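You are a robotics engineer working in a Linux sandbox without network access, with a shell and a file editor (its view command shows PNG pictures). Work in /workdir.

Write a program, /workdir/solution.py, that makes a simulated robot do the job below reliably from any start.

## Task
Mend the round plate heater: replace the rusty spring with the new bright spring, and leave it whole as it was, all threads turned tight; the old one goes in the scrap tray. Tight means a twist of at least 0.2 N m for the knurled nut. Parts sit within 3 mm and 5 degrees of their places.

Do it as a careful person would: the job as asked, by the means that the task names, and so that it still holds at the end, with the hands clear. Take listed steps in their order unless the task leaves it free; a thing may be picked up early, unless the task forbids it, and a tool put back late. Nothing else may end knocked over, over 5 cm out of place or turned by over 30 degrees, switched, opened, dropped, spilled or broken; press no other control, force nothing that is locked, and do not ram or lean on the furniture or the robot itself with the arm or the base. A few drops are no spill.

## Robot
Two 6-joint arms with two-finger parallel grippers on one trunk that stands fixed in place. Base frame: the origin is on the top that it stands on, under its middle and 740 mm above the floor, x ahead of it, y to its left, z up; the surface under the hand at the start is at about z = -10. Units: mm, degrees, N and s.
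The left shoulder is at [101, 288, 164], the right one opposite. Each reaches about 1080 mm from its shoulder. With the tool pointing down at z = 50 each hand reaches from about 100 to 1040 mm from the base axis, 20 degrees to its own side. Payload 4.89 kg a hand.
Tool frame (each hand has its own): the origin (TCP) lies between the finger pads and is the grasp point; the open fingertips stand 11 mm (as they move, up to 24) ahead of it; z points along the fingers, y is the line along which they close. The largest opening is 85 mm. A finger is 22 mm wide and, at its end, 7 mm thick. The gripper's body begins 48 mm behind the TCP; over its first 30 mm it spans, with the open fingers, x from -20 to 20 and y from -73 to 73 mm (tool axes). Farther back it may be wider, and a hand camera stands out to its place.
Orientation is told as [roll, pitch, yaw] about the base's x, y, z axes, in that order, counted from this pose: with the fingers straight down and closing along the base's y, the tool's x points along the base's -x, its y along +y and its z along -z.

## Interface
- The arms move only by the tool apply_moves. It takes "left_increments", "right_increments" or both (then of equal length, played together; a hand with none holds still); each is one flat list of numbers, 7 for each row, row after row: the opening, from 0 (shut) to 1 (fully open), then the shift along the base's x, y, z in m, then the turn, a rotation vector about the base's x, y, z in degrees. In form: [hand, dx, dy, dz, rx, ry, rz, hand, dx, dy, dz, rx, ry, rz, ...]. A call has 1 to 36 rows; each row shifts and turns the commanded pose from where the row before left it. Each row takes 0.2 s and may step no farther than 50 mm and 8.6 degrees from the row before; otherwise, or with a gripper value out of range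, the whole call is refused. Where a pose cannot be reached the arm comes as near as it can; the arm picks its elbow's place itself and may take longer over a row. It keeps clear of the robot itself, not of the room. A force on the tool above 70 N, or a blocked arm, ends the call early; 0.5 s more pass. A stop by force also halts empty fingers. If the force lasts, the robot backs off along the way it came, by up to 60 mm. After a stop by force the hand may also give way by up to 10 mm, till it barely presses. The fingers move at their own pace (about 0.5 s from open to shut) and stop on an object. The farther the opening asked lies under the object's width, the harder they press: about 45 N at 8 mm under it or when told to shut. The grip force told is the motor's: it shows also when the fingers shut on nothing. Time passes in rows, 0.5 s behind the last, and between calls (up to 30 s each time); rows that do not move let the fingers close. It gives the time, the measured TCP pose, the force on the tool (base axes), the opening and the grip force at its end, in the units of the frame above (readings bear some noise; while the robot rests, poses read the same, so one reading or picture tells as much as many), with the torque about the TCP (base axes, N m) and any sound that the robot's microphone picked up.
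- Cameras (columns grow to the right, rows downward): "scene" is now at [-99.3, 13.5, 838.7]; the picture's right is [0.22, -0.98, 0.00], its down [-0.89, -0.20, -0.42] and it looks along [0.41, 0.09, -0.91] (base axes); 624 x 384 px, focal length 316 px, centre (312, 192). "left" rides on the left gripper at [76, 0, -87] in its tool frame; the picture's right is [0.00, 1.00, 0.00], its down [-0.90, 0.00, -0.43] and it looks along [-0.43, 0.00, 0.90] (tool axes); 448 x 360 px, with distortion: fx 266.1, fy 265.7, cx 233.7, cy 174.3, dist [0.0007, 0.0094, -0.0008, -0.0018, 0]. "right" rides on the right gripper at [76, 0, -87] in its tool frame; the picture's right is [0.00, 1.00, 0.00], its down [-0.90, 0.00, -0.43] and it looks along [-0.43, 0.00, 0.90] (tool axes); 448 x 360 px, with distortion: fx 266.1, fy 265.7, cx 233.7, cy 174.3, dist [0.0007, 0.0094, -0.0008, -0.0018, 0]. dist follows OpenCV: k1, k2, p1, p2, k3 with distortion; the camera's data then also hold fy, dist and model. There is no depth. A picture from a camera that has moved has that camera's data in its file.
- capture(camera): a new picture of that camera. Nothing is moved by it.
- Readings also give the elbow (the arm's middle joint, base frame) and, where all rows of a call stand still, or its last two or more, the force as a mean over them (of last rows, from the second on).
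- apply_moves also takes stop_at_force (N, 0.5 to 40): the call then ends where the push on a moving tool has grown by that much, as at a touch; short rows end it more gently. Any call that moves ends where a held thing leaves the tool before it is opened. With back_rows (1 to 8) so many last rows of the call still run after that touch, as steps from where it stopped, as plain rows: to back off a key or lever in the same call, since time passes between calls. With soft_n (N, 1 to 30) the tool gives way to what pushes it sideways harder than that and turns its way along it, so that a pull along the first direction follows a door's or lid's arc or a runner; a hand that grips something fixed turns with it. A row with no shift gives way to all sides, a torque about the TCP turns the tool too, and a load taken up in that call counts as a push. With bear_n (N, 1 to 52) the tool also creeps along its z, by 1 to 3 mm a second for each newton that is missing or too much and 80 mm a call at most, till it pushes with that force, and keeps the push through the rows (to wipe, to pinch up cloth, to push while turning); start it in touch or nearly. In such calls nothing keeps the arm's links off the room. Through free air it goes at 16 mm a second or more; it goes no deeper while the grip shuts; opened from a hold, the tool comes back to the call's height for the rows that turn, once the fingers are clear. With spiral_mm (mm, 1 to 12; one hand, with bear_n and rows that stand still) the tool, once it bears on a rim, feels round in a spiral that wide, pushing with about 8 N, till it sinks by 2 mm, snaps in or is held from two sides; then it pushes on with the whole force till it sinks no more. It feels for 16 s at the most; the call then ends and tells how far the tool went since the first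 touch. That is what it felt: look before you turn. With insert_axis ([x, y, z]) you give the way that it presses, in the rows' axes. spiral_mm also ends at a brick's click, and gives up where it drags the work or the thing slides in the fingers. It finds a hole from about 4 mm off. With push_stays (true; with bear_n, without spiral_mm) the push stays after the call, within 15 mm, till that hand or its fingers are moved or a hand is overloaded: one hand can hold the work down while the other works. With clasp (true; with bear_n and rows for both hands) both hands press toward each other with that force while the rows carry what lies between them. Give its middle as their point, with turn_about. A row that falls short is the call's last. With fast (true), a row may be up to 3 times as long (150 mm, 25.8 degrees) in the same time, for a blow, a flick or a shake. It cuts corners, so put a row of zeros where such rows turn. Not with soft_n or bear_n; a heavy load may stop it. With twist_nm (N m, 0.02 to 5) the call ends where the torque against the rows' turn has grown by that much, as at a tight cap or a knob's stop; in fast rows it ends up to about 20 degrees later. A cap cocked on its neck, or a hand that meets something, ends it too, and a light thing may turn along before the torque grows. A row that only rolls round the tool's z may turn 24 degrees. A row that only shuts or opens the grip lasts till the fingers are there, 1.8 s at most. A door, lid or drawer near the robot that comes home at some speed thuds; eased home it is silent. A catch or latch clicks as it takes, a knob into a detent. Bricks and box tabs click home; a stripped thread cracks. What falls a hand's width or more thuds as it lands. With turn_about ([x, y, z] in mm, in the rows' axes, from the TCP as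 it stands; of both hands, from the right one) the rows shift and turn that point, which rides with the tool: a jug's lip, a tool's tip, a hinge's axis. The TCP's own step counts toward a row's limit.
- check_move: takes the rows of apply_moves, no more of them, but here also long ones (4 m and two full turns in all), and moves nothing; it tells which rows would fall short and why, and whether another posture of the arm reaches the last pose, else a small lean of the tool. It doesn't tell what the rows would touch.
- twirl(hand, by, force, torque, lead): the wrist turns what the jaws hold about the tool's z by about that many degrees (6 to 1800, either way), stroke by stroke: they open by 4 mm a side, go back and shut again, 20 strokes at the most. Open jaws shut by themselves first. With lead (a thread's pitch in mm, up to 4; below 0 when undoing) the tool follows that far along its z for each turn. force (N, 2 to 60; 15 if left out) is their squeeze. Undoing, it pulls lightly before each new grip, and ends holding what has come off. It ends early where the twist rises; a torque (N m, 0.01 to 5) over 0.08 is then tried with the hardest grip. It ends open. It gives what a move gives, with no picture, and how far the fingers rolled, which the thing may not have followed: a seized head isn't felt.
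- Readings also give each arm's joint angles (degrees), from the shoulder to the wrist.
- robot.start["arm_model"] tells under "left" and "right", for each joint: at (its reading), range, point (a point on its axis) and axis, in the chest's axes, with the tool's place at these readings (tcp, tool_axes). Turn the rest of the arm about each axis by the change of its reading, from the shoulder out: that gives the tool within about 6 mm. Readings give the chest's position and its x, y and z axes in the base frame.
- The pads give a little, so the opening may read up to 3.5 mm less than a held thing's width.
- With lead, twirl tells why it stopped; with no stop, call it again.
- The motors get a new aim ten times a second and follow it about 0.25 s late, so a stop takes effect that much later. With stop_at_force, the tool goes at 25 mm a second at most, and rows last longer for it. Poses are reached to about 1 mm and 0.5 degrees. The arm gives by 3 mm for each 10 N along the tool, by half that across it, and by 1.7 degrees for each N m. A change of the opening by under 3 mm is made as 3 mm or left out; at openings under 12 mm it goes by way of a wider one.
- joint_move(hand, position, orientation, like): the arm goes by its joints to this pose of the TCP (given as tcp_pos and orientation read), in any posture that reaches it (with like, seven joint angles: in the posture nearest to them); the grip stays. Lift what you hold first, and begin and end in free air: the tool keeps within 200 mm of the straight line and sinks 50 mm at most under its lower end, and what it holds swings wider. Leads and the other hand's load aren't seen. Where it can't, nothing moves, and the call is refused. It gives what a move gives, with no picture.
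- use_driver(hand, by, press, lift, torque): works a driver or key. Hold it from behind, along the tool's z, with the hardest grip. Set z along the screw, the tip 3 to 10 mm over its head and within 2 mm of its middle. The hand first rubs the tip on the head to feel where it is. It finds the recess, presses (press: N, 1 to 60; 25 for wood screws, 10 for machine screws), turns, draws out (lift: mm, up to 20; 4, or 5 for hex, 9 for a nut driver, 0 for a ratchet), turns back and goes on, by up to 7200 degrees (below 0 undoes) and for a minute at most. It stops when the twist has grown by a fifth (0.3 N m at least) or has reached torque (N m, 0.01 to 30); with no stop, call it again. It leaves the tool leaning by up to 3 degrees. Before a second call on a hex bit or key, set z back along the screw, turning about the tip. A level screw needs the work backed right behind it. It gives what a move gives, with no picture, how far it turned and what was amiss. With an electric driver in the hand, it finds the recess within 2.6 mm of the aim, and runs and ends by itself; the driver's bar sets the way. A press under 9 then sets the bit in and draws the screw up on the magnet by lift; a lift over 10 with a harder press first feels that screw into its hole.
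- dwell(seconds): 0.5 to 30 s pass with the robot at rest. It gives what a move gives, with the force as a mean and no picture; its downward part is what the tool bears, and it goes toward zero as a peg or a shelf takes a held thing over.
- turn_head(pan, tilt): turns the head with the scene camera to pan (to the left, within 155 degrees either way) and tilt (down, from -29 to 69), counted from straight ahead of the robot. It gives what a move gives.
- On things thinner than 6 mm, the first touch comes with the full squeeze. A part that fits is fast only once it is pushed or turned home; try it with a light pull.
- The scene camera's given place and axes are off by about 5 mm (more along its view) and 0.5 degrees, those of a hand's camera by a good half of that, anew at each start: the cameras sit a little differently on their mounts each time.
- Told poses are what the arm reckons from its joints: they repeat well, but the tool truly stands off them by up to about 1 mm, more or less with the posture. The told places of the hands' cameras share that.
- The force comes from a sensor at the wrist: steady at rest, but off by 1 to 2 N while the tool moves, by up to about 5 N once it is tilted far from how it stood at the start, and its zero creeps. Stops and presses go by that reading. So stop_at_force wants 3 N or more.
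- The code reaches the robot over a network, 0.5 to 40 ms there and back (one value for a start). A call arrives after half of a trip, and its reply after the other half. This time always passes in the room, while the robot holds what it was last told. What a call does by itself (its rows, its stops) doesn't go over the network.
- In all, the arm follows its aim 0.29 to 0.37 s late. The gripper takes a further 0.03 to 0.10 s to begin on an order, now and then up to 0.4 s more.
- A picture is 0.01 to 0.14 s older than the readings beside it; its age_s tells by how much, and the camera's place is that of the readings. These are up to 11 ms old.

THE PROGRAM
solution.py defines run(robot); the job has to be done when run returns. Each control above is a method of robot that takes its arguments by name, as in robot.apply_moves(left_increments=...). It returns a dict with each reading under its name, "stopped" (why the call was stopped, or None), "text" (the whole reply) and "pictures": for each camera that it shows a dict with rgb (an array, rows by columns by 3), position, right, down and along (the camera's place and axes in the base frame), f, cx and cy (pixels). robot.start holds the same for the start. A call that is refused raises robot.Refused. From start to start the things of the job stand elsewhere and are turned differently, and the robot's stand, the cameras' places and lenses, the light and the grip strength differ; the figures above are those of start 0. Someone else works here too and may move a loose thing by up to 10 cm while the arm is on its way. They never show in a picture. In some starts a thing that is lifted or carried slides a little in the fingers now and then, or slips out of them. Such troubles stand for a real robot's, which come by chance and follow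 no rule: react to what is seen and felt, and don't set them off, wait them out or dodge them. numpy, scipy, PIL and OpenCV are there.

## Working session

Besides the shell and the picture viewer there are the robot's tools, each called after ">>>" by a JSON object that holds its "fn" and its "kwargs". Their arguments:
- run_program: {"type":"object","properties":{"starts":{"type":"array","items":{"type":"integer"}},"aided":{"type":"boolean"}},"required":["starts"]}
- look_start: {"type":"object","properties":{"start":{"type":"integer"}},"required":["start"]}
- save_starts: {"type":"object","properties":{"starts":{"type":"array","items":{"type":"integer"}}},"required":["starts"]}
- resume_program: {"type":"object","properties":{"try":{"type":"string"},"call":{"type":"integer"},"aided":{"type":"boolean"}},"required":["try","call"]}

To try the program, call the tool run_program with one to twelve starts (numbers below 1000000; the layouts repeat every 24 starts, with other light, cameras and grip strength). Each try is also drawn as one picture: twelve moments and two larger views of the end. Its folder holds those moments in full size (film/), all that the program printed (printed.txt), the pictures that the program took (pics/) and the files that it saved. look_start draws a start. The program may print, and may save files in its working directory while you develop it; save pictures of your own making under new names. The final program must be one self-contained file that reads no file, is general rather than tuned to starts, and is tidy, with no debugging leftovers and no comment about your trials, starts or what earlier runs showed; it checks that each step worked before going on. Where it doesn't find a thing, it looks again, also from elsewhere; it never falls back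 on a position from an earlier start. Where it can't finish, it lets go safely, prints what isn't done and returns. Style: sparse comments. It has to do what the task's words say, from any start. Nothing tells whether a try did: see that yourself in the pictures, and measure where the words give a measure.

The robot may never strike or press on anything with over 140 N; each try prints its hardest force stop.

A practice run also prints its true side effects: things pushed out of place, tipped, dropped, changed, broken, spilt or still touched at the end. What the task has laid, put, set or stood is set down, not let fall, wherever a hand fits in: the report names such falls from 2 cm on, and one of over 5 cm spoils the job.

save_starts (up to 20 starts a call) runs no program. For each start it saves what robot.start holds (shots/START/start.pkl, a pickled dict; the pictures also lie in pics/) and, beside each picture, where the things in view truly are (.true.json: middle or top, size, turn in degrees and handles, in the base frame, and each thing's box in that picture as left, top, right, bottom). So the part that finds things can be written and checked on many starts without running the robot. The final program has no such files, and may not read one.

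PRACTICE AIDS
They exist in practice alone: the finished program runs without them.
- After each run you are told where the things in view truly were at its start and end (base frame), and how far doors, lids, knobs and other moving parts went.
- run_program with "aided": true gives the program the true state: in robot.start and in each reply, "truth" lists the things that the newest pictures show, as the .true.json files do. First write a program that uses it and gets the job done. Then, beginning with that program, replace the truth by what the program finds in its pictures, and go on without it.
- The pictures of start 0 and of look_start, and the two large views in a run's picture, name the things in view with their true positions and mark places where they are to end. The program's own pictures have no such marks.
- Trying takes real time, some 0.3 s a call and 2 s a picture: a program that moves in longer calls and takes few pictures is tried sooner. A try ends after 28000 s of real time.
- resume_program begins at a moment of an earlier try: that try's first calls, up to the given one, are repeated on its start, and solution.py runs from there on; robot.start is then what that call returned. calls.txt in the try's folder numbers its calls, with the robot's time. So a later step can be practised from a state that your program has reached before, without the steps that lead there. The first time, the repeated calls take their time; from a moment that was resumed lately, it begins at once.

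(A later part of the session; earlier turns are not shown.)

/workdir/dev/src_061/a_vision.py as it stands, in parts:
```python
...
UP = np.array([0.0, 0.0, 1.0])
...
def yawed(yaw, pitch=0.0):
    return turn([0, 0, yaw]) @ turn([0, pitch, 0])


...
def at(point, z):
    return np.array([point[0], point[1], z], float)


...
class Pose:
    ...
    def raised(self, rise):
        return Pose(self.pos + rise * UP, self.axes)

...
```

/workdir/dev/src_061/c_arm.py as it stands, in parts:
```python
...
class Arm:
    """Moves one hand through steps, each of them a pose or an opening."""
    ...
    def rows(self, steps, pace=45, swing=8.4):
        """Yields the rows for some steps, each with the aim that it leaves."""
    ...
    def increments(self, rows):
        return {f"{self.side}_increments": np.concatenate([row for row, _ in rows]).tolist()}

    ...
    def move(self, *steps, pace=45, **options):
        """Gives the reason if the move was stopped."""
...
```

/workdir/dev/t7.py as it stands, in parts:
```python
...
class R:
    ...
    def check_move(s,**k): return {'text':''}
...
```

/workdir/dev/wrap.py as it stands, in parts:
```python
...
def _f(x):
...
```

```bash
cd /workdir; sed -n '240,372p' runs/062_start8028/log.txt | cut -c1-210
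```

```text
  m#183 t324 (441.6 -12.2 150.8|131.8) pace=25 -> (441.6 -12.0 150.7|131.9 L0.4) F [0.1 0.1 -0.3] T0.00,-0.02,0.01 w25.9 
 < lift  (441.8 -12.3 131.7|-48.1) grip (-0.5 0.0 -19.0|-180.0)
 > park knurled nut
  > set_down knurled nut [450.4 -110.0 0.8]
   DROP knurled nut (447.3 -77.2 150.8|118.4) (450.0 -109.8 150.7|111.7 L0.4) call 186 view 25
  ! set_down Trouble('the knurled nut is not in the fingers')
 ! park Trouble('the knurled nut is not in the fingers')
! take_off Trouble('the knurled nut is not in the fingers')
m#187 t328 (450.0 -109.8 150.8|111.7 L0.4) pace=25 -> (450.0 -109.8 150.7|111.7 L0.4) F [0.5 0.6 0.5] T-0.09,0.03,0.00 w0.0 
> take_off knurled nut
 > sits knurled nut
 < sits False (450.0 -110.2 0.8|-68.3) true [442.0, -12.0, 75.0] -45.0/0
 > find knurled nut
  m#189 t332 (450.0 -110.2 150.8|-5.1) 85 -> (450.4 -110.0 150.5|-4.9) F [0.6 0.7 0.6] T-0.10,0.05,0.02 w85.1 
  m#192 t335 (392.0 -180.6 220.8|-5.1) 85 -> (392.5 -180.3 220.4|-4.9) F [0.4 0.5 0.4] T-0.09,0.05,-0.01 w85.1 
  m#195 t338 (414.1 -22.2 220.8|-5.1) 85 -> (414.4 -22.5 220.4|-4.9) F [0.4 -0.5 0.4] T0.08,0.03,0.00 w85.1 
  . sightings v28  [[0.40,(357.4 -36.7 36.8|0.0)]]
  . sightings v28  [[0.47,(453.4 -11.7 36.8|0.0)]]
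  . sightings v28  [[0.37,(352.4 -34.7 56.8|0.0)]]
  . sightings v28  [[0.32,(444.4 -11.7 56.8|0.0)]]
  m#198 t341 (405.2 -41.1 150.8|-5.1) 85 -> (405.0 -41.0 150.5|-4.9) F [0.4 0.6 0.6] T-0.08,0.04,-0.01 w85.1 
  m#201 t343 (445.2 -1.1 150.8|-5.1) 85 -> (445.6 -0.7 150.3|-4.9) F [0.2 -0.1 0.3] T0.03,-0.03,-0.01 w85.1 
  m#204 t345 (404.2 -39.1 150.8|-5.1) 85 -> (404.5 -38.4 150.3|-4.9) F [0.4 0.1 0.5] T-0.02,0.04,-0.02 w85.1 
  m#243 t349 (179.2 -133.1 220.8|-25.1) 85 -> (179.4 -133.0 220.7|-25.0) F [0.5 -0.1 0.3] T0.03,0.03,-0.02 w85.1 
  m#246 t352 (303.9 -30.7 150.8|-5.1) 85 -> (304.4 -30.2 150.3|-4.8) F [0.4 0.4 0.3] T-0.08,0.01,0.01 w85.1 
  m#351 t357 (255.7 -0.1 220.8|-5.1) 85 -> (256.0 -0.2 220.9|-4.8) F [0.1 0.4 0.0] T-0.05,0.01,-0.02 w85.1 
  . sightings v34  [[0.25,(376.4 53.3 76.8|0.0)]]
  . sightings v34  [[0.25,(409.4 1.2 74.8|0.0)]]
  m#354 t360 (457.2 -3.2 150.8|-5.1) 85 -> (458.1 -2.6 150.5|-4.8) F [-0.4 -0.2 1.1] T0.01,-0.09,0.01 w85.1 
  m#357 t362 (474.2 -3.1 150.8|-5.1) 85 -> (475.1 -2.5 150.8|-4.8) F [0.0 0.4 0.6] T-0.06,-0.02,-0.01 w85.1 
  m#408 t367 (364.8 -279.3 220.8|-85.1) 85 -> (364.7 -279.1 220.6|-85.0) F [0.3 0.4 0.4] T-0.06,0.01,0.02 w85.1 
  m#513 t374 (436.2 136.3 220.8|-5.1) 85 -> (436.4 136.6 220.8|-4.8) F [0.0 -0.3 0.7] T0.05,-0.03,0.01 w85.1 
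  m#516 t376 (444.2 -11.1 150.8|-5.1) 85 -> (444.3 -11.2 150.2|-4.8) F [0.3 0.0 0.8] T0.00,0.00,0.00 w85.1 
  m#621 t382 (277.8 158.4 220.8|-5.1) 85 -> (278.3 158.1 221.0|-4.8 L0.4) F [0.5 -0.3 0.4] T0.05,0.04,-0.01 w85.1 
  m#624 t386 (75.1 -136.4 220.8|-5.1) 85 -> (75.2 -136.1 220.5|-4.8) F [0.7 0.3 0.4] T-0.05,0.06,0.01 w85.1 
  m#627 t389 (97.2 22.0 220.8|-5.1) 85 -> (97.4 22.3 220.5|-4.8 L0.4) F [0.0 0.0 0.3] T0.00,-0.04,-0.02 w85.1 
  . sightings v42  [[0.90,(255.8 -36.3 8.8|0.0)]]
  m#630 t393 (309.6 -41.7 150.8|-5.1) 85 -> (310.0 -41.5 150.2|-4.8) F [0.0 0.4 0.5] T-0.06,-0.03,0.01 w85.1 
  m#633 t395 (306.6 -39.7 150.8|-5.1) 85 -> (307.3 -39.4 150.6|-4.8) F [0.2 0.2 0.3] T-0.02,0.00,0.00 w85.1 
  m#636 t398 (458.4 294.8 220.8|-5.1) 85 -> (458.3 295.1 220.5|-4.8 L0.4) F [0.2 0.1 0.0] T-0.01,0.02,0.00 w85.1 
  m#709 t407 (-55.7 -244.1 220.8|-25.1) 85 -> (-55.9 -243.7 220.2|-24.8) F [0.5 0.3 0.5] T-0.04,0.05,0.04 w85.1 
  m#830 t415 (119.3 180.5 220.8|74.9) 85 -> (119.4 180.7 220.1|74.8 L0.4) F [0.7 0.1 0.5] T-0.02,0.07,0.00 w85.1 
  m#833 t419 (299.9 316.9 220.8|-5.1) 85 -> (300.4 317.6 220.7|-5.1 L0.5) F [0.1 -0.2 0.3] T0.03,-0.01,-0.01 w85.1 
  m#918 t426 (110.2 223.1 220.8|74.9) 85 -> (110.3 223.6 220.5|74.7 L0.5) F [0.5 0.1 0.9] T-0.03,0.05,0.00 w85.1 
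 ! find Trouble('the knurled nut was not found')
 > strays knurled nut
  m#921 t431 (110.2 223.1 390.0|74.9) (400.0 480.0 390.0|0.0) -> (400.8 480.7 390.1|0.1 L0.4) F [0.4 0.2 0.7] T-0.03,0.02,-0.02 w85.1 
  . fit [v50]  [(365.0 -10.0 2.8|-8.1),0.97]
 < strays [143.8 -34.9 5.8] (450.0 -110.2 0.8|-68.3)
 > lift knurled nut 16
  m#924 t435 (143.8 -34.9 150.8|-5.1) 56 -> (143.7 -35.0 150.2|-5.0) F [0.5 0.7 0.5] T-0.09,0.06,0.01 w55.9 
  > lower (143.8 -34.9 18.8|-5.1)
   m#925 t441 (143.8 -34.9 26.8|-5.1) pace=5 stop=4 -> (144.2 -35.2 26.3|-5.0) F [0.9 -0.1 0.8] T0.03,0.08,0.01 w55.9 
   m#926 t443 (143.8 -34.9 18.8|-5.1) pace=2 stop=4 -> (144.6 -34.3 18.7|-5.0) F [0.3 -0.2 0.7] T0.03,0.02,0.00 w55.9 
  < lower -0.10 
  m#927 t444 0 -> (144.6 -35.3 18.8|-5.0) F [0.4 -0.1 0.8] T0.00,0.04,0.02 w0.0 
 ! lift Trouble('the knurled nut is not in the fingers')
 m#928 t446 (143.8 -34.9 150.8|-5.1) pace=25 -> (143.8 -34.5 150.7|-4.9) F [0.5 0.1 0.2] T-0.02,0.05,-0.02 w0.0 
 > lift knurled nut 16
  m#930 t448 (143.8 -34.9 150.8|-5.1) 56 -> (143.8 -34.6 150.6|-4.9) F [0.5 0.3 0.1] T-0.05,0.05,-0.02 w56.2 
  > lower (143.8 -34.9 26.8|-5.1)
   m#931 t453 (143.8 -34.9 34.8|-5.1) pace=5 stop=4 -> (144.3 -35.0 34.8|-4.9) F [0.6 0.1 0.8] T-0.01,0.04,0.01 w56.2 
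   m#932 t455 (143.8 -34.9 26.8|-5.1) pace=2 stop=4 -> (144.4 -35.1 26.8|-4.9) F [0.3 0.1 0.7] T-0.01,0.01,0.00 w56.2 
  < lower 0.00 
  m#933 t456 0 -> (144.4 -35.1 26.8|-4.9) F [0.3 0.1 0.9] T0.00,0.02,-0.01 w0.0 
 ! lift Trouble('the knurled nut is not in the fingers')
 m#934 t458 (143.8 -34.9 150.8|-5.1) pace=25 -> (144.0 -34.7 150.8|-4.9) F [0.2 0.0 0.1] T0.01,0.01,-0.03 w0.0 
 > lift knurled nut 16
  m#936 t461 (503.1 -228.6 150.8|-5.1 L15.0) 56 -> (503.8 -228.0 150.5|-4.9 L14.8) F [-0.3 -0.3 0.1] T0.04,-0.07,0.04 w56.2 
  > lower (503.1 -228.6 20.8|-5.1 L15.0)
   m#937 t467 (503.1 -228.6 28.8|-5.1 L15.0) pace=5 stop=4 -> (503.8 -228.5 28.6|-4.9 L14.8) F [0.3 -0.4 0.4] T0.06,0.04,0.03 w56.2 
   m#938 t468 (503.1 -228.6 20.8|-5.1 L15.0) pace=2 stop=4 -> (504.0 -228.4 20.6|-4.9 L14.8) F [0.1 -0.4 0.1] T0.07,-0.02,0.03 w56.2 
  < lower -0.23 
  m#939 t470 0 -> (503.9 -228.4 20.6|-4.9 L14.8) F [-0.2 -0.1 0.3] T0.06,-0.05,0.01 w24.1 
  m#940 t471 (504.0 -228.6 41.8|-5.1 L15.0) pace=5 stop=10 -> (503.7 -228.8 41.9|-4.9 L14.8) F [0.0 -0.3 -0.7] T0.06,-0.01,0.02 w24.1 
  m#941 t473 (504.0 -228.6 150.8|-5.1 L15.0) pace=25 -> (503.3 -228.3 150.9|-4.9 L14.8) F [0.1 -0.3 -0.8] T0.06,-0.04,0.01 w24.1 
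 < lift  (505.8 -228.6 130.1|0.0) grip (-2.9 0.0 -20.8|4.6 L14.8)
 > park knurled nut
  > set_down knurled nut [420.0 -154.2 0.8]
   m#943 t474 (504.0 -228.6 150.8|-5.1 L15.0) (417.5 -154.0 150.8|-5.1 L14.8) -> (416.8 -153.3 150.1|-4.9 L14.8) F [0.1 -0.5 -0.2] T0.08,0.00,0.03 w24.1 
   > lower (417.5 -154.0 29.6|-5.1 L14.8)
    m#944 t480 (417.5 -154.0 37.6|-5.1 L14.8) pace=5 stop=4 -> (417.2 -153.9 37.2|-4.9 L14.8) F [0.2 -0.2 -0.1] T0.03,0.00,0.03 w24.1 
    m#945 t482 (417.5 -154.0 17.6|-5.1 L14.8) pace=2 stop=4 -> (417.2 -153.8 29.7|-4.9 L14.8) F [0.6 -0.3 1.1] T0.00,0.02,0.01 w24.1 row 7 TOUCH
   < lower 0.10 
   m#946 t483 36.10 -> (417.2 -153.8 29.6|-4.9 L14.8) F [0.4 -0.3 0.4] T0.03,0.03,0.02 w35.9 
   m#947 t484 (417.5 -154.0 150.8|-5.1 L14.8) pace=25 -> (416.9 -153.7 150.6|-4.9 L14.8) F [-0.1 0.0 0.1] T0.00,-0.04,-0.01 w35.9 
  < set_down  (419.7 -154.1 8.9|0.0)
 < park  (419.7 -154.1 8.9|0.0)
 > find knurled nut
  m#949 t486 (419.7 -154.1 150.8|-5.1) 85 -> (418.8 -153.7 150.6|-5.0) F [0.5 -0.1 0.4] T0.03,0.03,0.00 w84.7 
  m#952 t489 (476.4 -158.4 150.8|-5.1) 85 -> (476.8 -158.1 150.6|-5.0) F [0.0 -0.2 0.2] T0.04,-0.05,-0.02 w84.7 
  . sightings v52  [[0.65,(425.6 -154.0 10.8|-180.0)]]
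 < find  (425.2 -154.0 13.8|-180.0 L90.0) true [423.0, -154.0, 13.0] 84.0/90
 > lift knurled nut
  m#955 t492 (410.7 -154.0 150.8|0.0 L25.0) 40 -> (411.0 -154.0 150.9|-0.2 L25.0) F [0.5 -0.5 0.0] T0.06,0.04,0.02 w40.3 
  > lower (410.7 -154.0 29.2|0.0 L25.0)
   m#956 t498 (410.7 -154.0 37.2|0.0 L25.0) pace=5 stop=4 -> (411.3 -154.0 37.1|-0.1 L25.0) F [0.2 -0.6 0.2] T0.08,0.01,0.05 w40.3 
   m#957 t499 (410.7 -154.0 29.2|0.0 L25.0) pace=2 stop=4 -> (411.4 -154.1 29.4|-0.1 L25.0) F [-0.2 -0.7 0.1] T0.08,-0.07,0.06 w40.3 
  < lower 0.20 
  m#958 t500 0 -> (411.4 -154.1 29.4|-0.1 L25.0) F [0.1 -0.6 0.0] T0.08,-0.06,0.05 w24.1 
  m#959 t502 (410.7 -154.0 50.2|0.0 L25.0) pace=5 stop=10 -> (411.3 -153.8 49.9|-0.1 L25.0) F [0.2 -0.7 -0.6] T0.11,-0.05,0.03 w24.1 
  m#960 t504 (410.7 -154.0 150.8|0.0 L25.0) pace=25 -> (411.2 -153.6 150.4|-0.2 L24.9) F [0.4 -0.8 -0.7] T0.11,0.00,0.05 w24.1 
 < lift  (425.0 -153.7 134.8|179.9 L89.9) grip (6.0 0.0 -20.0|-180.0 L65.0)
 > park knurled nut
  > set_down knurled nut [420.0 -154.2 0.8]
   m#971 t509 (391.4 1.3 220.8|-160.0) (405.3 -159.6 150.8|-160.0 L65.0) -> (405.2 -159.2 150.3|-159.8 L65.0) F [1.5 -1.5 -0.6] T0.08,0.02,0.29 w24.1 
   > lower (405.3 -159.6 22.6|-160.0 L65.0)
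    m#972 t515 (405.3 -159.6 30.6|-160.0 L65.0) pace=5 stop=4 -> (406.0 -159.2 30.3|-159.9 L65.0) F [1.2 -1.5 -0.3] T0.04,0.05,0.28 w24.1 
    m#973 t517 (405.3 -159.6 10.6|-160.0 L65.0) pace=2 stop=4 -> (406.1 -159.2 21.9|-159.9 L65.0) F [1.2 -1.6 0.8] T0.08,-0.01,0.28 w24.1 row 7 TOUCH
   < lower -0.74 
   m#974 t518 36.10 -> (406.1 -159.2 21.9|-159.9 L65.0) F [1.2 -1.6 -0.1] T0.08,0.00,0.27 w35.9 
   m#975 t519 (405.3 -159.6 150.8|-160.0 L65.0) pace=25 -> (406.2 -159.2 53.0|-159.9 L65.0) F [1.4 -1.8 -0.5] T0.09,-0.04,0.31 w35.9 
  < set_down  (420.8 -153.9 8.1|19.8)
 < park  (420.8 -153.9 8.1|19.8)
< take_off  (420.8 -153.9 8.1|19.8)
> take_off knurled nut
 > sits knurled nut
  > check_heater
  ! check_heater Trouble('the heater is out of reach')
 ! sits Trouble('the heater is out of reach')
! take_off Trouble('the heater is out of reach')
m#1044 t522 (405.3 -159.6 150.8|-160.0 L65.0) pace=25 -> (406.2 -159.2 53.0|-159.9 L65.0) F [1.2 -1.7 -0.4] T0.08,-0.04,0.28 w35.9 
> take_off knurled nut
 > sits knurled nut
  > check_heater
  ! check_heater Trouble('the heater is out of reach')
 ! sits Trouble('the heater is out of reach')
! take_off Trouble('the heater is out of reach')
m#1113 t524 (405.3 -159.6 150.8|-160.0 L65.0) pace=25 -> (406.2 -159.2 53.0|-159.9 L65.0) F [1.4 -1.8 -0.5] T0.10,-0.05,0.30 w35.9 
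> take_off knurled nut
 > sits knurled nut
  > check_heater
  ! check_heater Trouble('the heater is out of reach')
```

```bash
cd /workdir; awk '$1>=961 && $1<=979' runs/062_start8028/refused.txt | cut -c1-420; sed -n '969,977p' runs/062_start8028/calls.txt | cut -c1-600
```

```text
961 left hand would fall short: row 6, 7, 8, 9, 10, 11 (row 6: joint 3 at its end (1 is at the shoulder); short by 5.0 mm and 23.0 degrees; no clear posture reaches the last pose from here; it does with the tool turned by [-19.0, -13.0, -19.0] degrees about the base axes)
962 left hand would fall short: row 9, 10, 11, 12, 13, 14 (row 9: joint 3 at its end (1 is at the shoulder); short by 26.0 mm and 8.0 degrees; no clear posture reaches the last pose from here; it does with the tool turned by [-19.0, -13.0, -19.0] degrees about the base axes)
963 left hand would fall short: row 6, 11 (row 6: joint 3 at its end (1 is at the shoulder); short by 3.0 mm and 10.0 degrees; no clear posture reaches the last pose from here; it does with the tool turned by [-22.0, -5.0, -19.0] degrees about the base axes)
964 left hand would fall short: row 10, 15 (row 10: the arm is stretched; short by 4.0 mm and 1.0 degrees; no clear posture reaches the last pose from here; it does with the tool turned by [-22.0, -5.0, -19.0] degrees about the base axes)
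965 left hand would fall short: row 7, 8, 9, 10, 11, 12 (row 7: the arm would meet the other arm; short by 0.0 mm and 3.0 degrees; no clear posture reaches the last pose from here; it does with the tool turned by [-13.0, 7.0, 0.0] degrees about the base axes)
966 left hand would fall short: row 10, 11, 12, 13, 14, 15 (row 10: the arm would meet the other arm; short by 10.0 mm and 4.0 degrees; no clear posture reaches the last pose from here; it does with the tool turned by [-13.0, 7.0, 0.0] degrees about the base axes)
967 left hand would fall short: row 7, 8, 9, 10, 11, 12 (row 7: the arm would meet the other arm; short by 1.0 mm and 19.0 degrees; no clear posture reaches the last pose from here; it does with the tool turned by [-5.0, -4.0, -14.0] degrees about the base axes)
968 left hand would fall short: row 11, 12, 13, 14, 15, 16 (row 11: the arm would meet the other arm; short by 39.0 mm and 14.0 degrees; no clear posture reaches the last pose from here; it does with the tool turned by [-5.0, -4.0, -14.0] degrees about the base axes)
969 left hand would fall short: row 7, 8, 9, 10, 11, 12, 13 (row 7: the arm would meet the other arm; short by 0.0 mm and 9.0 degrees; another posture of the arm reaches the last pose)
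976 left hand would fall short: row 1, 2, 3, 4, 5, 6, 7, 8, 9, 10, 11, 12 (row 1: the arm would meet the robot's body; short by 98.0 mm and 0.0 degrees; another posture of the arm reaches the last pose)
977 left hand would fall short: row 1 (row 1: the arm would meet the robot's body; short by 98.0 mm and 0.0 degrees; another posture of the arm reaches the last pose)
978 left hand would fall short: row 1, 2, 3, 4, 5, 6, 7, 8, 9, 10, 11 (row 1: the arm would meet the robot's body; short by 98.0 mm and 0.0 degrees; another posture of the arm reaches the last pose)
979 left hand would fall short: row 1 (row 1: the arm would meet the robot's body; short by 98.0 mm and 0.0 degrees; another posture of the arm reaches the last pose)
969 503.9 s check_move
970 504.0 s check_move
971 509.0 s apply_moves
972 514.7 s apply_moves
973 516.6 s apply_moves
974 517.7 s apply_moves
975 518.8 s apply_moves
976 518.9 s check_move
977 518.9 s check_move
```

```bash
cd /workdir; cat dev/src/b_things.py; cat dev/build.sh; cat dev/ed.py; ls dev
```

```text
# The things of the job; heights count from the top of the green board

TABLE, TRAY_FLOOR, TRAY_RIM, PLATE, STUD_TIP, NUT_TOP, KNOB_TOP = -9, 4, 25, 28, 80, 82, 98
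THREAD_TURNS, THREAD_PITCH = 6, 1.0
BOARD_HALF, TRAY_HALF = np.array([170, 370]), np.array([55, 42.5])
PLATE_RADIUS, STUDS = 75, 52 * compass(3)
FINGERTIP, PAD = 24, 11  # how far the shut fingers reach ahead, and half of their width
PAD_TO_HAND = Pose((FINGERTIP - PAD) * UP)
RIGHTING = -25  # from this pitch the hand can give a part a quarter turn

BOARD_EDGE = rectangle(BOARD_HALF, 0, "green", 60, 2)
LABEL = polygon([(15.5, -43), (39.3, -56.3), (39.3, -29.7)], PLATE, "yellow", 13)
COLLAR = ring(8, z=8)
NUT_SIDE = polygon([(8, -13), (8, 13), (-3, 13), (-3, 8), (-8, 8), (-8, -8), (-3, -8), (-3, -13)], 0, "ungreen", 7,
                   range(0, 360, 6))
NUT_FACES = ring(13.1, 3.45).tripled(at(STUDS[0], NUT_TOP))


class Thing:
    """Found by its first outline, which has to score `least` on a grid of `spacing`, then fitted with `slack`."""
    pose = None
    half = 0.0  # height of the pose's origin over the foot
    spacing = 2
    slack = (5, 5, 0, 0, 0, 5)

    def postures(self):
        """The ways it may rest: outline, least score, height of the origin and pitch."""
        return [(self.outlines[0], self.least, self.half, 0)]

    def confirm(self, view, pose):
        """The completed pose of a sighting, or None if it is something else."""
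        return pose

    def tumbled(self, view):
        """Sightings in any other posture."""
        return []


class Heater(Thing):
    name, outlines, least = "heater", [ring(PLATE_RADIUS, z=25, layer="ungreen", count=90), LABEL], 0.2
    room = 90

    def confirm(self, view, pose):
        inside = (LABEL.points + LABEL.points.mean(axis=0) / 4) / 1.25
        poses = [Pose(pose.pos, yawed(yaw)) for yaw in range(0, 360, 2)]
        yellow = sample(view.layers["yellow"], view.project([turned(inside) for turned in poses])).mean(axis=1)
        return poses[yellow.argmax()] if yellow.max() > np.median(yellow) + 20 else None

    def bumps(self):
        """Top middles and radii of upright cylinders that enclose it."""
        studs = [(self.pose(at(stud, STUD_TIP)), 3) for stud in STUDS]
        return [(self.pose(PLATE * UP), PLATE_RADIUS + 1), (self.pose((-80, 0, 22)), 9), *studs]


class Tray(Thing):
    name, outlines, least = "scrap tray", [rectangle(TRAY_HALF, TRAY_RIM, "yellow", 24, 3)], 0.4
    slack = (5, 5, 5, 8, 8, 5)


class Part(Thing):
    """The fingertips take it `bite` below its top; seat and grip are its poses on the heater and in the hand."""
    grip = None
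    spacing = 1
    slack = (3, 3, 8, 0, 0, 0)
    room = 45
    tumbles = (0, 90, -90, 180)  # the pitches in which it may be set down, best first

    def __init__(self, name, seat=None):
        self.name, self.seat = name, seat

    @property
    def lying(self):
        return self.pose.lean > 45

    @property
    def upright(self):
        return self.pose.axes[2, 2] > 0.7

    @property
    def top(self):
        return self.pose.pos + (self.radius if self.lying else self.half) * UP

    def bumps(self):
        if self.lying:
            return [(self.top + end * self.half * self.pose.axes[:, 2], self.radius + 2) for end in (-0.5, 0.5)]
        return [(self.top, self.radius)]

    def grips(self, pose, yaws):
        """Hand poses that would hold it in a pose, best first."""
        lying = pose.lean > 45
        if lying:
            pitches, yaws = (RIGHTING, 0, 20, 35, RIGHTING + 90), heading(pose.axes[:, 2]) + np.array([180, 0])
        else:
            pitches = (0, -15, 15, RIGHTING, 30, 45, 60) if pose.axes[2, 2] > 0 else (RIGHTING, 0, -15, 15, 30)
        lowest = pose.pos + (2 - self.radius if lying else self.half - self.bite) * UP
        for pitch, yaw in product(pitches, yaws):
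            axes = yawed(yaw, pitch)
            pad = lowest + PAD * abs(axes[2]).sum() * UP
            if pose.axes[2, 2] < 0.7:  # after a quarter turn it has to stand out below the pads
                pad += max(4, 17 - (self.half if lying else self.radius)) * np.sign(pitch) * yawed(yaw)[:, 0]
            yield Pose(pad, axes) * PAD_TO_HAND

    def end_grips(self):
        """Hand poses that would take it by its ends, should it lie along a wall."""
        for pitch, side in product((0, 20, -20), (90, -90) if self.lying else ()):
            axes = yawed(heading(self.pose.axes[:, 2]) + side, pitch)
            yield Pose(self.pose.pos + (2 - self.radius + PAD * abs(axes[2]).sum()) * UP, axes) * PAD_TO_HAND


class Nut(Part):
    outlines, least = [ring(13.1, 3.45, 8)], 0.68
    radius, foot, half, bite = 13, 13, 8, 13
    strokes = 0

    def postures(self):
        return super().postures() + [(NUT_SIDE, 0.6, self.radius, 90)]

    def confirm(self, view, pose):
        if pose.lean > 45:
            return pose if view.greens(pose.pos + 24 * compass(24)[None]).mean() > 0.75 else None
        return Pose(pose.pos, yawed(0, 180)) if sightings(view, COLLAR, pose.pos, 2, 0.25) else pose


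class Spring(Part):
    outlines, least = [ring(9.2, 4.7, 16)], 0.55
    radius, foot, half, bite = 9.25, 9.25, 16, 18
    tumbles = (0, 180, 90, -90, 20, 35)
    rusty = False

    @property
    def upright(self):
        return not self.lying

    def postures(self):
        return super().postures() + [(Coils(), 0.36, self.radius, 90)]

    def rustiness(self, view, pose):
        return view.rustiness(pose.pos + (pose.lean < 45) * self.half * UP + 7 * compass(24))

    def confirm(self, view, pose):
        return pose if (self.rustiness(view, pose) > 0.08) == self.rusty else None


class Bracket(Part):
    outlines, least = [three_arms(-13), ring(11.5, z=19)], 0.3
    radius, foot, half, bite = 12, 37, 19, 20
    spacing, slack, room = 2, (3, 3, 8, 8, 8, 5), 82
    tumbles = (0, -40)

    def confirm(self, view, pose):
        return pose.third_nearest(self.pose.yaw)

    def tumbled(self, view):
        for pose in view.blue_triangles(63 * compass(3) - 16 * UP):
            pose, share = fit([view], self.outlines[:1], pose, (8, 8, 15, 15, 15, 8), (12, 6, 3, 2))
            knob_hidden = sample(view.blues, view.project(pose([[-13 * UP]]))).any()
            if share > 0.5 and pose.lean > 5:
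                yield share, pose * Pose(-32 * UP, turn([180, 0, 0])) if knob_hidden else self.confirm(view, pose)

    def bumps(self):
        arms = [at(share * stud, -13) for stud, share in product(STUDS, (0.3, 0.65, 0.95))]
        return [(top + self.pose.lean / 5 * UP, 14) for top in self.pose([self.half * UP, *arms])]

    def grips(self, pose, yaws):
        if pose.lean < 5:
            return super().grips(pose, yaws)
        way = heading(pose.axes[:, 2])
        if pose.axes[2, 2] < 0:
            raised_arm = max(pose(STUDS - 16 * UP), key=lambda end: end[2])
            return [Pose(raised_arm, yawed(way + 180, RIGHTING)) * PAD_TO_HAND]
        knob = pose((self.half - self.bite + PAD) * UP)
        return [Pose(knob, yawed(way + 90 - 90 * side, side * (pose.lean - less))) * PAD_TO_HAND
                for less, side in product((0, 25), (1, -1))]
#!/bin/bash
# build.sh final | dev [experiment.py]
cd /workdir
cat dev/src/*.py > solution.py
if [ "$1" = dev ]; then cat dev/wrap.py >> solution.py; [ -n "$2" ] && cat "$2" >> solution.py; fi
python3 -m py_compile solution.py && wc -l solution.py; rm -rf __pycache__
A,B,C,D,E=('/workdir/dev/src/%s.py'%n for n in('a_vision','b_things','c_arm','d_bench','e_job'))
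W='/workdir/dev/wrap.py'
def sub(f,a,b):
    s=open(f).read(); assert s.count(a)==1,(f,a,s.count(a)); open(f,'w').write(s.replace(a,b))
def between(f,a,b,new):
    s=open(f).read(); i=s.index(a); j=s.index(b,i+1) if b else len(s); open(f,'w').write(s[:i]+new+s[j:])
aided1.py
base.py
build.sh
cal9.pkl
crop.py
dr.sh
ed.py
final_045.py
lay.py
lg.sh
lib.py
mkres.py
mkres2.py
mont.py
pm.py
sm.py
src
src_030
src_045
src_057
src_061
stands.py
t1.py
t10.py
t11.py
t12.py
t13.py
t14.py
t15.py
t16.py
t17.py
t2.py
t3.py
t4.py
t40.py
t41.py
t42.py
t43.py
t44.py
t45.py
t46.py
t47.py
t48.py
t49.py
t5.py
t50.py
t51.py
t52.py
t53.py
t54.py
t55.py
t56.py
t6.py
t7.py
t8.py
t9.py
vis.py
wrap.py
x1.py
x2.py
x3.py
x4.py
x5.py
x6.py
```

```bash
cd /workdir; cat > dev/x7.py <<'EOF'
def _experiment(robot):
    arm = Arm.__new__(Arm)
    arm.robot, arm.side, arm.reply = robot, 'left', robot.start
    arm.foot, arm.sign = np.array([60., 420., 0.]), 1.0
    arm.aim, arm.opening = arm.pose, arm.width
    print(_f(arm.pose), arm.reply['left_joint angles'], arm.reply['left_elbow'])
    p = arm.aim
    for name, g in [('up%d' % d, p.raised(d)) for d in (2, 10, 30, 98)] + [('upright %d' % o, Pose(at(p.pos, 151), yawed(p.yaw + o))) for o in (0, 20, -20, 40)] + [('back', p * Pose(60 * UP))]:
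        r = robot.check_move(**arm.increments(arm.rows([g], pace=25)))
        print(name, r['text'][:150].replace('\n', ' '))
    print(arm.move(Pose(at(p.pos, 151), yawed(p.yaw)), pace=25), _f(arm.pose), arm.reply['left_joint angles'])
EOF
dev/build.sh dev dev/x7.py
```

```text
1345 solution.py
```

>>> {"fn": "resume_program", "kwargs": {"try": "062_start8028", "call": 975, "aided": true}}

```text
start 8028: the program ran to its end; ended at 521 s after 10 calls; force stops 0; side effects: none; picture: runs/063_start8028/film.png
truly, at the start (base frame, mm): round plate heater middle [395.0, 5.0, 41.0], turned -45.0 degrees; bright spring middle [152.0, -22.0, 1.0], turned 80.0 degrees; spring bracket middle [382.0, -8.0, 80.0], turned -45.0 degrees; knurled nut middle [355.0, -36.0, 75.0], turned -45.0 degrees; knurled nut middle [442.0, -12.0, 75.0], turned -45.0 degrees; knurled nut middle [378.0, 51.0, 75.0], turned -45.0 degrees; scrap tray top [220.0, -186.0, 5.0], turned -98.0 degrees; leaflet middle [636.0, -43.0, 125.0], turned -97.0 degrees; scrap tray middle [220.0, -186.0, 14.0], turned -98.0 degrees; green project board middle [345.0, -12.0, 4.0], turned -98.0 degrees
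truly, at the end (base frame, mm): round plate heater middle [395.0, 5.0, 41.0], turned -45.0 degrees; bright spring middle [243.0, -33.0, 17.0], turned -165.0 degrees; spring bracket middle [382.0, -8.0, 80.0], turned -45.0 degrees; knurled nut middle [308.0, -91.0, 9.0], turned 138.0 degrees; knurled nut middle [421.0, -154.0, 9.0], turned -48.0 degrees; knurled nut middle [378.0, 51.0, 75.0], turned -45.0 degrees; scrap tray top [220.0, -186.0, 5.0], turned -98.0 degrees; green project board middle [345.0, -12.0, 4.0], turned -98.0 degrees; scrap tray middle [220.0, -186.0, 14.0], turned -98.0 degrees; leaflet middle [637.0, -43.0, 125.0], turned -96.0 degrees
(406.2 -159.1 52.8|-159.9 L65.0) [66.4, 47.7, 0.0, 94.1, 149.4, 154.8, -98.3] [180.0, 129.0, 450.0]
up2 every row is in reach
up10 left hand would fall short: row 1 (row 1: the arm would meet the robot's body; short by 10.0 mm and 0.0 degrees; no clear posture reaches the last pos
up30 left hand would fall short: row 1, 2 (row 1: the arm would meet the robot's body; short by 15.0 mm and 0.0 degrees; no clear posture reaches the last 
up98 left hand would fall short: row 1, 2, 3, 4 (row 1: the arm would meet the robot's body; short by 24.0 mm and 0.0 degrees; no clear posture reaches the
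upright 0 every row is in reach
upright 20 every row is in reach
upright -20 every row is in reach
upright 40 every row is in reach
back every row is in reach
None (405.4 -159.5 151.5|-160.2) [47.8, 27.8, 0.0, 84.0, 111.7, 90.1, -112.4]
real 3 s, 10 calls, 0 pictures, 3 refusals
```

```bash
cd /workdir; sed -n '528,600p' runs/062_start8013/log.txt | cut -c1-190; echo ...; sed -n '741,790p' runs/062_start8013/log.txt | grep -v 'm#' | cut -c1-190;  echo ...; sed -n '826,857p' runs/062_start8013/log.txt | cut -c1-170
```

```text
   . fit [v46]  [(411.4 12.8 135.9|0.0),0.85]
  < check_grip  (410.7 13.1 135.9|0.0) true [411.0, 14.0, 136.0] 66.0/0 grip (-0.3 0.1 -18.3|32.4)
  DROP knurled nut (382.6 31.2 154.7|-32.2) (354.7 50.3 154.6|-32.4) call 372 view 46
 ! put_on Trouble('the knurled nut is not in the fingers')
! screw_on Trouble('the knurled nut is not in the fingers')
m#373 t544 (354.7 50.3 154.7|-32.4) pace=25 -> (354.7 50.4 154.6|-32.4) F [-0.8 0.3 0.0] T-0.02,-0.13,0.01 w0.0 
> screw_on knurled nut
 > put_on knurled nut
  > sits knurled nut
   > check_heater
    m#375 t546 (410.9 14.0 154.7|-32.1) 85 -> (411.3 13.3 154.3|-32.0) F [-0.3 0.8 -0.2] T-0.10,-0.06,0.01 w85.2 
    . fit [v47]  [(398.5 22.0 4.7|148.5),0.74]
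   < check_heater v47 
   . sightings v47  [[0.52,(353.9 49.6 80.7|0.0)]]
  < sits True (353.9 49.6 78.7|147.9) true [466.0, 133.0, 13.0] 75.0/0
 < put_on  (353.9 49.6 78.7|147.9)
 m#378 t548 (353.9 49.6 154.7|-82.1) 40 -> (354.0 49.4 154.8|-82.1) F [-0.2 0.6 -0.3] T-0.06,-0.04,0.01 w40.4 
 > lower (353.9 49.6 103.7|-82.1)
  m#379 t551 (353.9 49.6 111.7|-82.1) pace=5 stop=4 -> (354.1 49.2 111.3|-82.1) F [-0.8 0.5 -0.2] T-0.07,-0.14,0.01 w40.4 
  m#380 t552 (353.9 49.6 103.7|-82.1) pace=2 stop=4 -> (354.1 49.2 103.6|-82.1) F [-0.8 0.1 -0.6] T-0.01,-0.15,0.01 w40.4 
 < lower -0.10 
 m#381 t556 (353.9 49.6 103.7|-82.1) (353.9 49.6 103.7|131.7) -> (354.1 49.2 103.3|132.1) F [-0.4 0.6 -0.7] T-0.08,-0.07,0.01 w34.4 
 m#382 t559 21 (353.9 49.6 102.8|157.7) twis=0.15 -> (353.8 49.2 102.7|157.7) F [-0.6 0.2 -0.2] T0.00,-0.09,0.01 w21.1 
! screw_on Trouble('the nut is not between the fingers')
m#383 t561 (353.9 49.6 154.7|157.7) pace=25 -> (354.0 49.0 154.8|157.8) F [-0.7 0.6 -0.2] T-0.08,-0.10,-0.01 w21.1 
> screw_on knurled nut
 > put_on knurled nut
  > sits knurled nut
   > check_heater
    m#385 t566 (410.6 14.0 154.7|-32.1) 85 -> (411.1 13.9 154.6|-31.9) F [-0.5 0.3 -0.5] T-0.03,-0.08,0.01 w85.2 
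    . fit [v48]  [(398.6 22.1 4.7|148.4),0.72]
   < check_heater v48 
  < sits False (354.0 49.7 84.7|147.7) true [466.0, 133.0, 13.0] 75.0/0
  > take knurled nut
   > find knurled nut
    m#388 t570 (354.0 49.7 154.7|-132.3) 85 -> (353.9 48.8 154.2|-132.3) F [0.0 -0.2 -0.9] T0.06,-0.02,0.00 w85.2 
    . sightings v49  [[0.79,(478.0 -66.9 12.7|0.0)]]
    m#391 t573 (444.4 -102.0 154.7|-132.3) 85 -> (444.2 -103.0 154.5|-132.3) F [-0.5 0.4 -0.2] T-0.05,-0.09,0.00 w85.2 
    . sightings v50  [[0.91,(479.0 -66.9 9.7|0.0)]]
    . sightings v50  [[0.68,(478.2 -66.7 12.7|0.0)]]
   < find  (479.2 -66.7 12.7|0.0) true [479.0, -66.0, 13.0] 19.0/180
   > lift knurled nut
    m#394 t576 (482.8 -57.9 154.7|-112.3 L25.0) 38 -> (483.1 -56.9 155.3|-112.2 L24.9) F [-0.7 -0.1 0.5] T0.03,-0.15,0.05 w38.4 
    > lower (482.8 -57.9 34.1|-112.3 L25.0)
     m#395 t581 (482.8 -57.9 42.1|-112.3 L25.0) pace=5 stop=4 -> (483.1 -58.6 42.2|-112.2 L24.9) F [-1.2 -0.1 1.1] T0.08,-0.20,0.08 w38.4 
     m#396 t582 (482.8 -57.9 34.1|-112.3 L25.0) pace=2 stop=4 -> (483.0 -58.7 34.1|-112.2 L24.9) F [-1.5 0.1 1.6] T0.07,-0.26,0.11 w38.4 
    < lower -0.00 
    m#397 t583 0 -> (483.1 -58.7 34.1|-112.2 L24.9) F [-0.9 -0.2 1.5] T0.07,-0.23,0.09 w25.9 
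    m#398 t585 (482.8 -57.9 55.1|-112.3 L25.0) pace=5 stop=10 -> (483.0 -58.6 54.9|-112.2 L24.8) F [-0.6 0.4 -0.1] T-0.02,-0.13,0.06 w25.9 
    m#399 t586 (482.8 -57.9 154.7|-112.3 L25.0) pace=25 -> (482.9 -58.0 154.9|-112.2 L24.8) F [-1.0 -0.1 -0.4] T0.02,-0.16,0.06 w25.9 
   < lift  (479.6 -66.1 133.5|0.0) grip (-1.0 0.0 -23.1|114.3 L24.9)
   > pass_to . knurled nut
   < pass_to  
   > park knurled nut
    > set_down knurled nut [353.9 -117.1 4.7]
     m#405 t590 (482.8 -57.9 154.7|-112.3 L25.0) (335.0 -127.1 154.7|-152.3 L65.1) -> (334.9 -128.3 154.4|-152.2 L65.1) F [0.9 4.9 -3.5] T-0.10,-0.29,-0.51 w25.9 
     > lower (335.0 -127.1 26.5|-152.3 L65.1)
      m#406 t595 (335.0 -127.1 34.5|-152.3 L65.1) pace=5 stop=4 -> (335.0 -127.9 34.9|-152.2 L65.2) F [-0.3 4.4 -3.1] T-0.10,-0.32,-0.51 w25.9 
      m#407 t597 (335.0 -127.1 14.5|-152.3 L65.1) pace=2 stop=4 -> (334.9 -127.8 26.3|-152.2 L65.2) F [0.8 4.0 -2.4] T-0.02,-0.36,-0.41 w25.9 row 7 TOUCH
     < lower -0.19 
     m#408 t598 37.90 -> (334.9 -127.8 26.3|-152.2 L65.2) F [0.6 4.1 -3.0] T-0.04,-0.33,-0.43 w38.4 
     m#409 t600 (335.0 -127.1 154.7|-152.3 L65.1) pace=25 -> (334.8 -127.5 154.6|-152.2 L65.2) F [0.5 3.9 -4.0] T0.01,-0.43,-0.42 w38.4 
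    < set_down  (353.8 -117.8 17.5|27.9 L89.9)
   < park  (353.8 -117.8 17.5|27.9 L89.9)
   > find knurled nut
    m#411 t603 (353.8 -117.8 154.7|-132.3) 85 -> (353.6 -118.4 154.6|-132.0) F [-1.7 0.2 -0.2] T-0.02,-0.26,0.01 w85.2 
    . sightings v51  [[0.29,(397.0 -28.0 60.7|0.0)]]
    m#414 t606 (319.9 -161.0 154.7|-132.3) 85 -> (319.7 -161.4 154.5|-132.0) F [-0.1 0.1 -0.2] T0.00,-0.02,-0.01 w85.2 
    m#417 t608 (362.3 -66.0 154.7|-132.3) 85 -> (362.4 -66.3 154.6|-132.0) F [-1.3 0.5 -0.8] T-0.05,-0.22,0.01 w85.2 
    m#420 t610 (389.0 -201.7 224.7|-132.3) 85 -> (388.6 -202.4 224.6|-132.1) F [-0.4 0.5 -0.5] T-0.06,-0.07,0.00 w85.2 
    m#423 t613 (319.2 -158.9 154.7|-132.3) 85 -> (319.0 -159.7 154.8|-132.0) F [-0.7 0.0 -0.1] T0.02,-0.12,0.01 w85.2 
    m#426 t615 (414.2 -43.7 224.7|-132.3) 85 -> (414.1 -43.9 224.6|-132.1) F [-0.5 -0.2 0.2] T0.03,-0.08,0.00 w85.2 
    . sightings v56  [[0.34,(444.0 50.0 40.7|0.0)]]
...
   ! find Trouble('the knurled nut was not found')
   > lift knurled nut 16
    > lower (485.0 44.2 31.7|-172.3)
    < lower 0.00 
   ! lift Trouble('the knurled nut is not in the fingers')
   > lift knurled nut 16
    > lower (485.0 44.2 39.7|-172.3)
    < lower 0.00 
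   ! lift Trouble('the knurled nut is not in the fingers')
   > lift knurled nut 16
    > lower (493.2 7.6 31.7|7.7)
    < lower 0.60 
   ! lift Trouble('the knurled nut is not in the fingers')
   > lift knurled nut 16
    > lower (493.2 7.6 39.7|7.7)
    < lower 0.00 
   ! lift Trouble('the knurled nut is not in the fingers')
  ! take Trouble('the knurled nut was not found')
 ! put_on Trouble('the knurled nut was not found')
! screw_on Trouble('the knurled nut was not found')
> screw_on knurled nut
 > put_on knurled nut
  > sits knurled nut
  < sits False (489.2 7.3 4.7|0.0) true [429.0, -104.0, 13.0] 80.0/0
  > take knurled nut
   > find knurled nut
...
   ! find Trouble('the knurled nut was not found')
   > strays knurled nut
    m#2792 t1159 (-41.1 -228.5 224.7|-42.3) (400.1 480.1 390.0|0.0) -> (400.1 481.0 390.3|-0.8) F [-0.2 0.7 -0.1] T-0.07,-0.09,-0.01 w85.2 
    . fit [v166]  [(352.8 -35.5 6.3|-8.5),0.93]
   < strays [357.1 -109.5 9.7] (489.2 7.3 4.7|0.0)
   > lift knurled nut 16
    m#2795 t1165 (357.1 -109.5 154.7|177.7) 52 -> (357.1 -110.0 154.6|177.8) F [-0.6 0.4 -0.1] T-0.04,-0.12,-0.01 w52.4 
    > lower (357.1 -109.5 31.7|177.7)
     m#2796 t1171 (357.1 -109.5 39.7|177.7) pace=5 stop=4 -> (357.4 -110.0 39.8|177.8) F [-0.7 0.7 -0.7] T-0.09,-0.13,0.02 w52.4 
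     m#2797 t1172 (357.1 -109.5 31.7|177.7) pace=2 stop=4 -> (357.5 -110.4 30.9|177.8) F [-0.3 0.2 0.2] T-0.01,-0.07,0.01 w52.4 
    < lower -0.80 
    m#2798 t1174 0 -> (357.6 -110.4 32.2|177.8) F [-0.5 0.6 1.0] T-0.06,-0.10,0.00 w25.9 
    m#2799 t1175 (357.1 -109.5 52.7|177.7) pace=5 stop=10 -> (357.3 -110.3 52.6|177.8) F [-1.1 0.9 -1.1] T-0.10,-0.20,-0.03 w25.9 
    m#2800 t1177 (357.1 -109.5 154.7|177.7) pace=25 -> (357.0 -109.8 154.9|177.8) F [-0.9 0.0 -1.1] T0.02,-0.18,-0.01 w25.9 
   < lift  (356.6 -109.8 136.7|0.0) grip (0.4 0.0 -18.2|-177.8)
   > park knurled nut
    > set_down knurled nut [353.9 -117.1 4.7]
     m#2802 t1178 (357.1 -109.5 154.7|177.7) (354.3 -117.1 154.7|177.7) -> (354.4 -117.8 154.6|177.7) F [-0.6 1.2 -1.1] T-0.15,-0.10,0.01 w25.9 
     > lower (354.3 -117.1 30.9|177.7)
      m#2803 t1184 (354.3 -117.1 38.9|177.7) pace=5 stop=4 -> (354.5 -118.1 39.2|177.8) F [-0.6 0.4 -0.4] T-0.03,-0.12,0.00 w25.9 
      m#2804 t1185 (354.3 -117.1 18.9|177.7) pace=2 stop=4 -> (354.6 -117.8 32.1|177.8) F [-0.1 0.6 0.1] T-0.04,-0.05,0.01 w25.9 row 6 TOUCH
     < lower 1.20 
     m#2805 t1186 37.90 -> (354.6 -117.8 32.0|177.8) F [-0.5 0.4 -0.2] T-0.04,-0.11,0.01 w37.6 
     m#2806 t1188 (354.3 -117.1 154.7|177.7) pace=25 -> (354.0 -117.2 154.9|177.8) F [-0.5 0.5 -0.5] T-0.06,-0.12,-0.01 w37.6 
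    < set_down  (354.2 -117.8 13.9|0.0)
   < park  (354.2 -117.8 13.9|0.0)
   > find knurled nut
    m#2808 t1190 (354.2 -117.8 154.7|177.7) 85 -> (354.0 -118.4 154.3|177.8) F [-0.5 0.4 -0.4] T-0.04,-0.11,0.00 w85.2 
    m#2811 t1192 (301.3 -117.9 154.7|177.7) 85 -> (301.4 -118.2 154.8|177.8) F [-0.3 0.7 -0.4] T-0.07,-0.06,-0.02 w85.2 
    . sightings v168  [[0.63,(352.3 -119.8 14.7|30.0)]]
   < find  (352.6 -119.8 17.7|30.0 L90.0) true [355.0, -119.0, 17.0] -61.0/90
   > lift knurled nut
```

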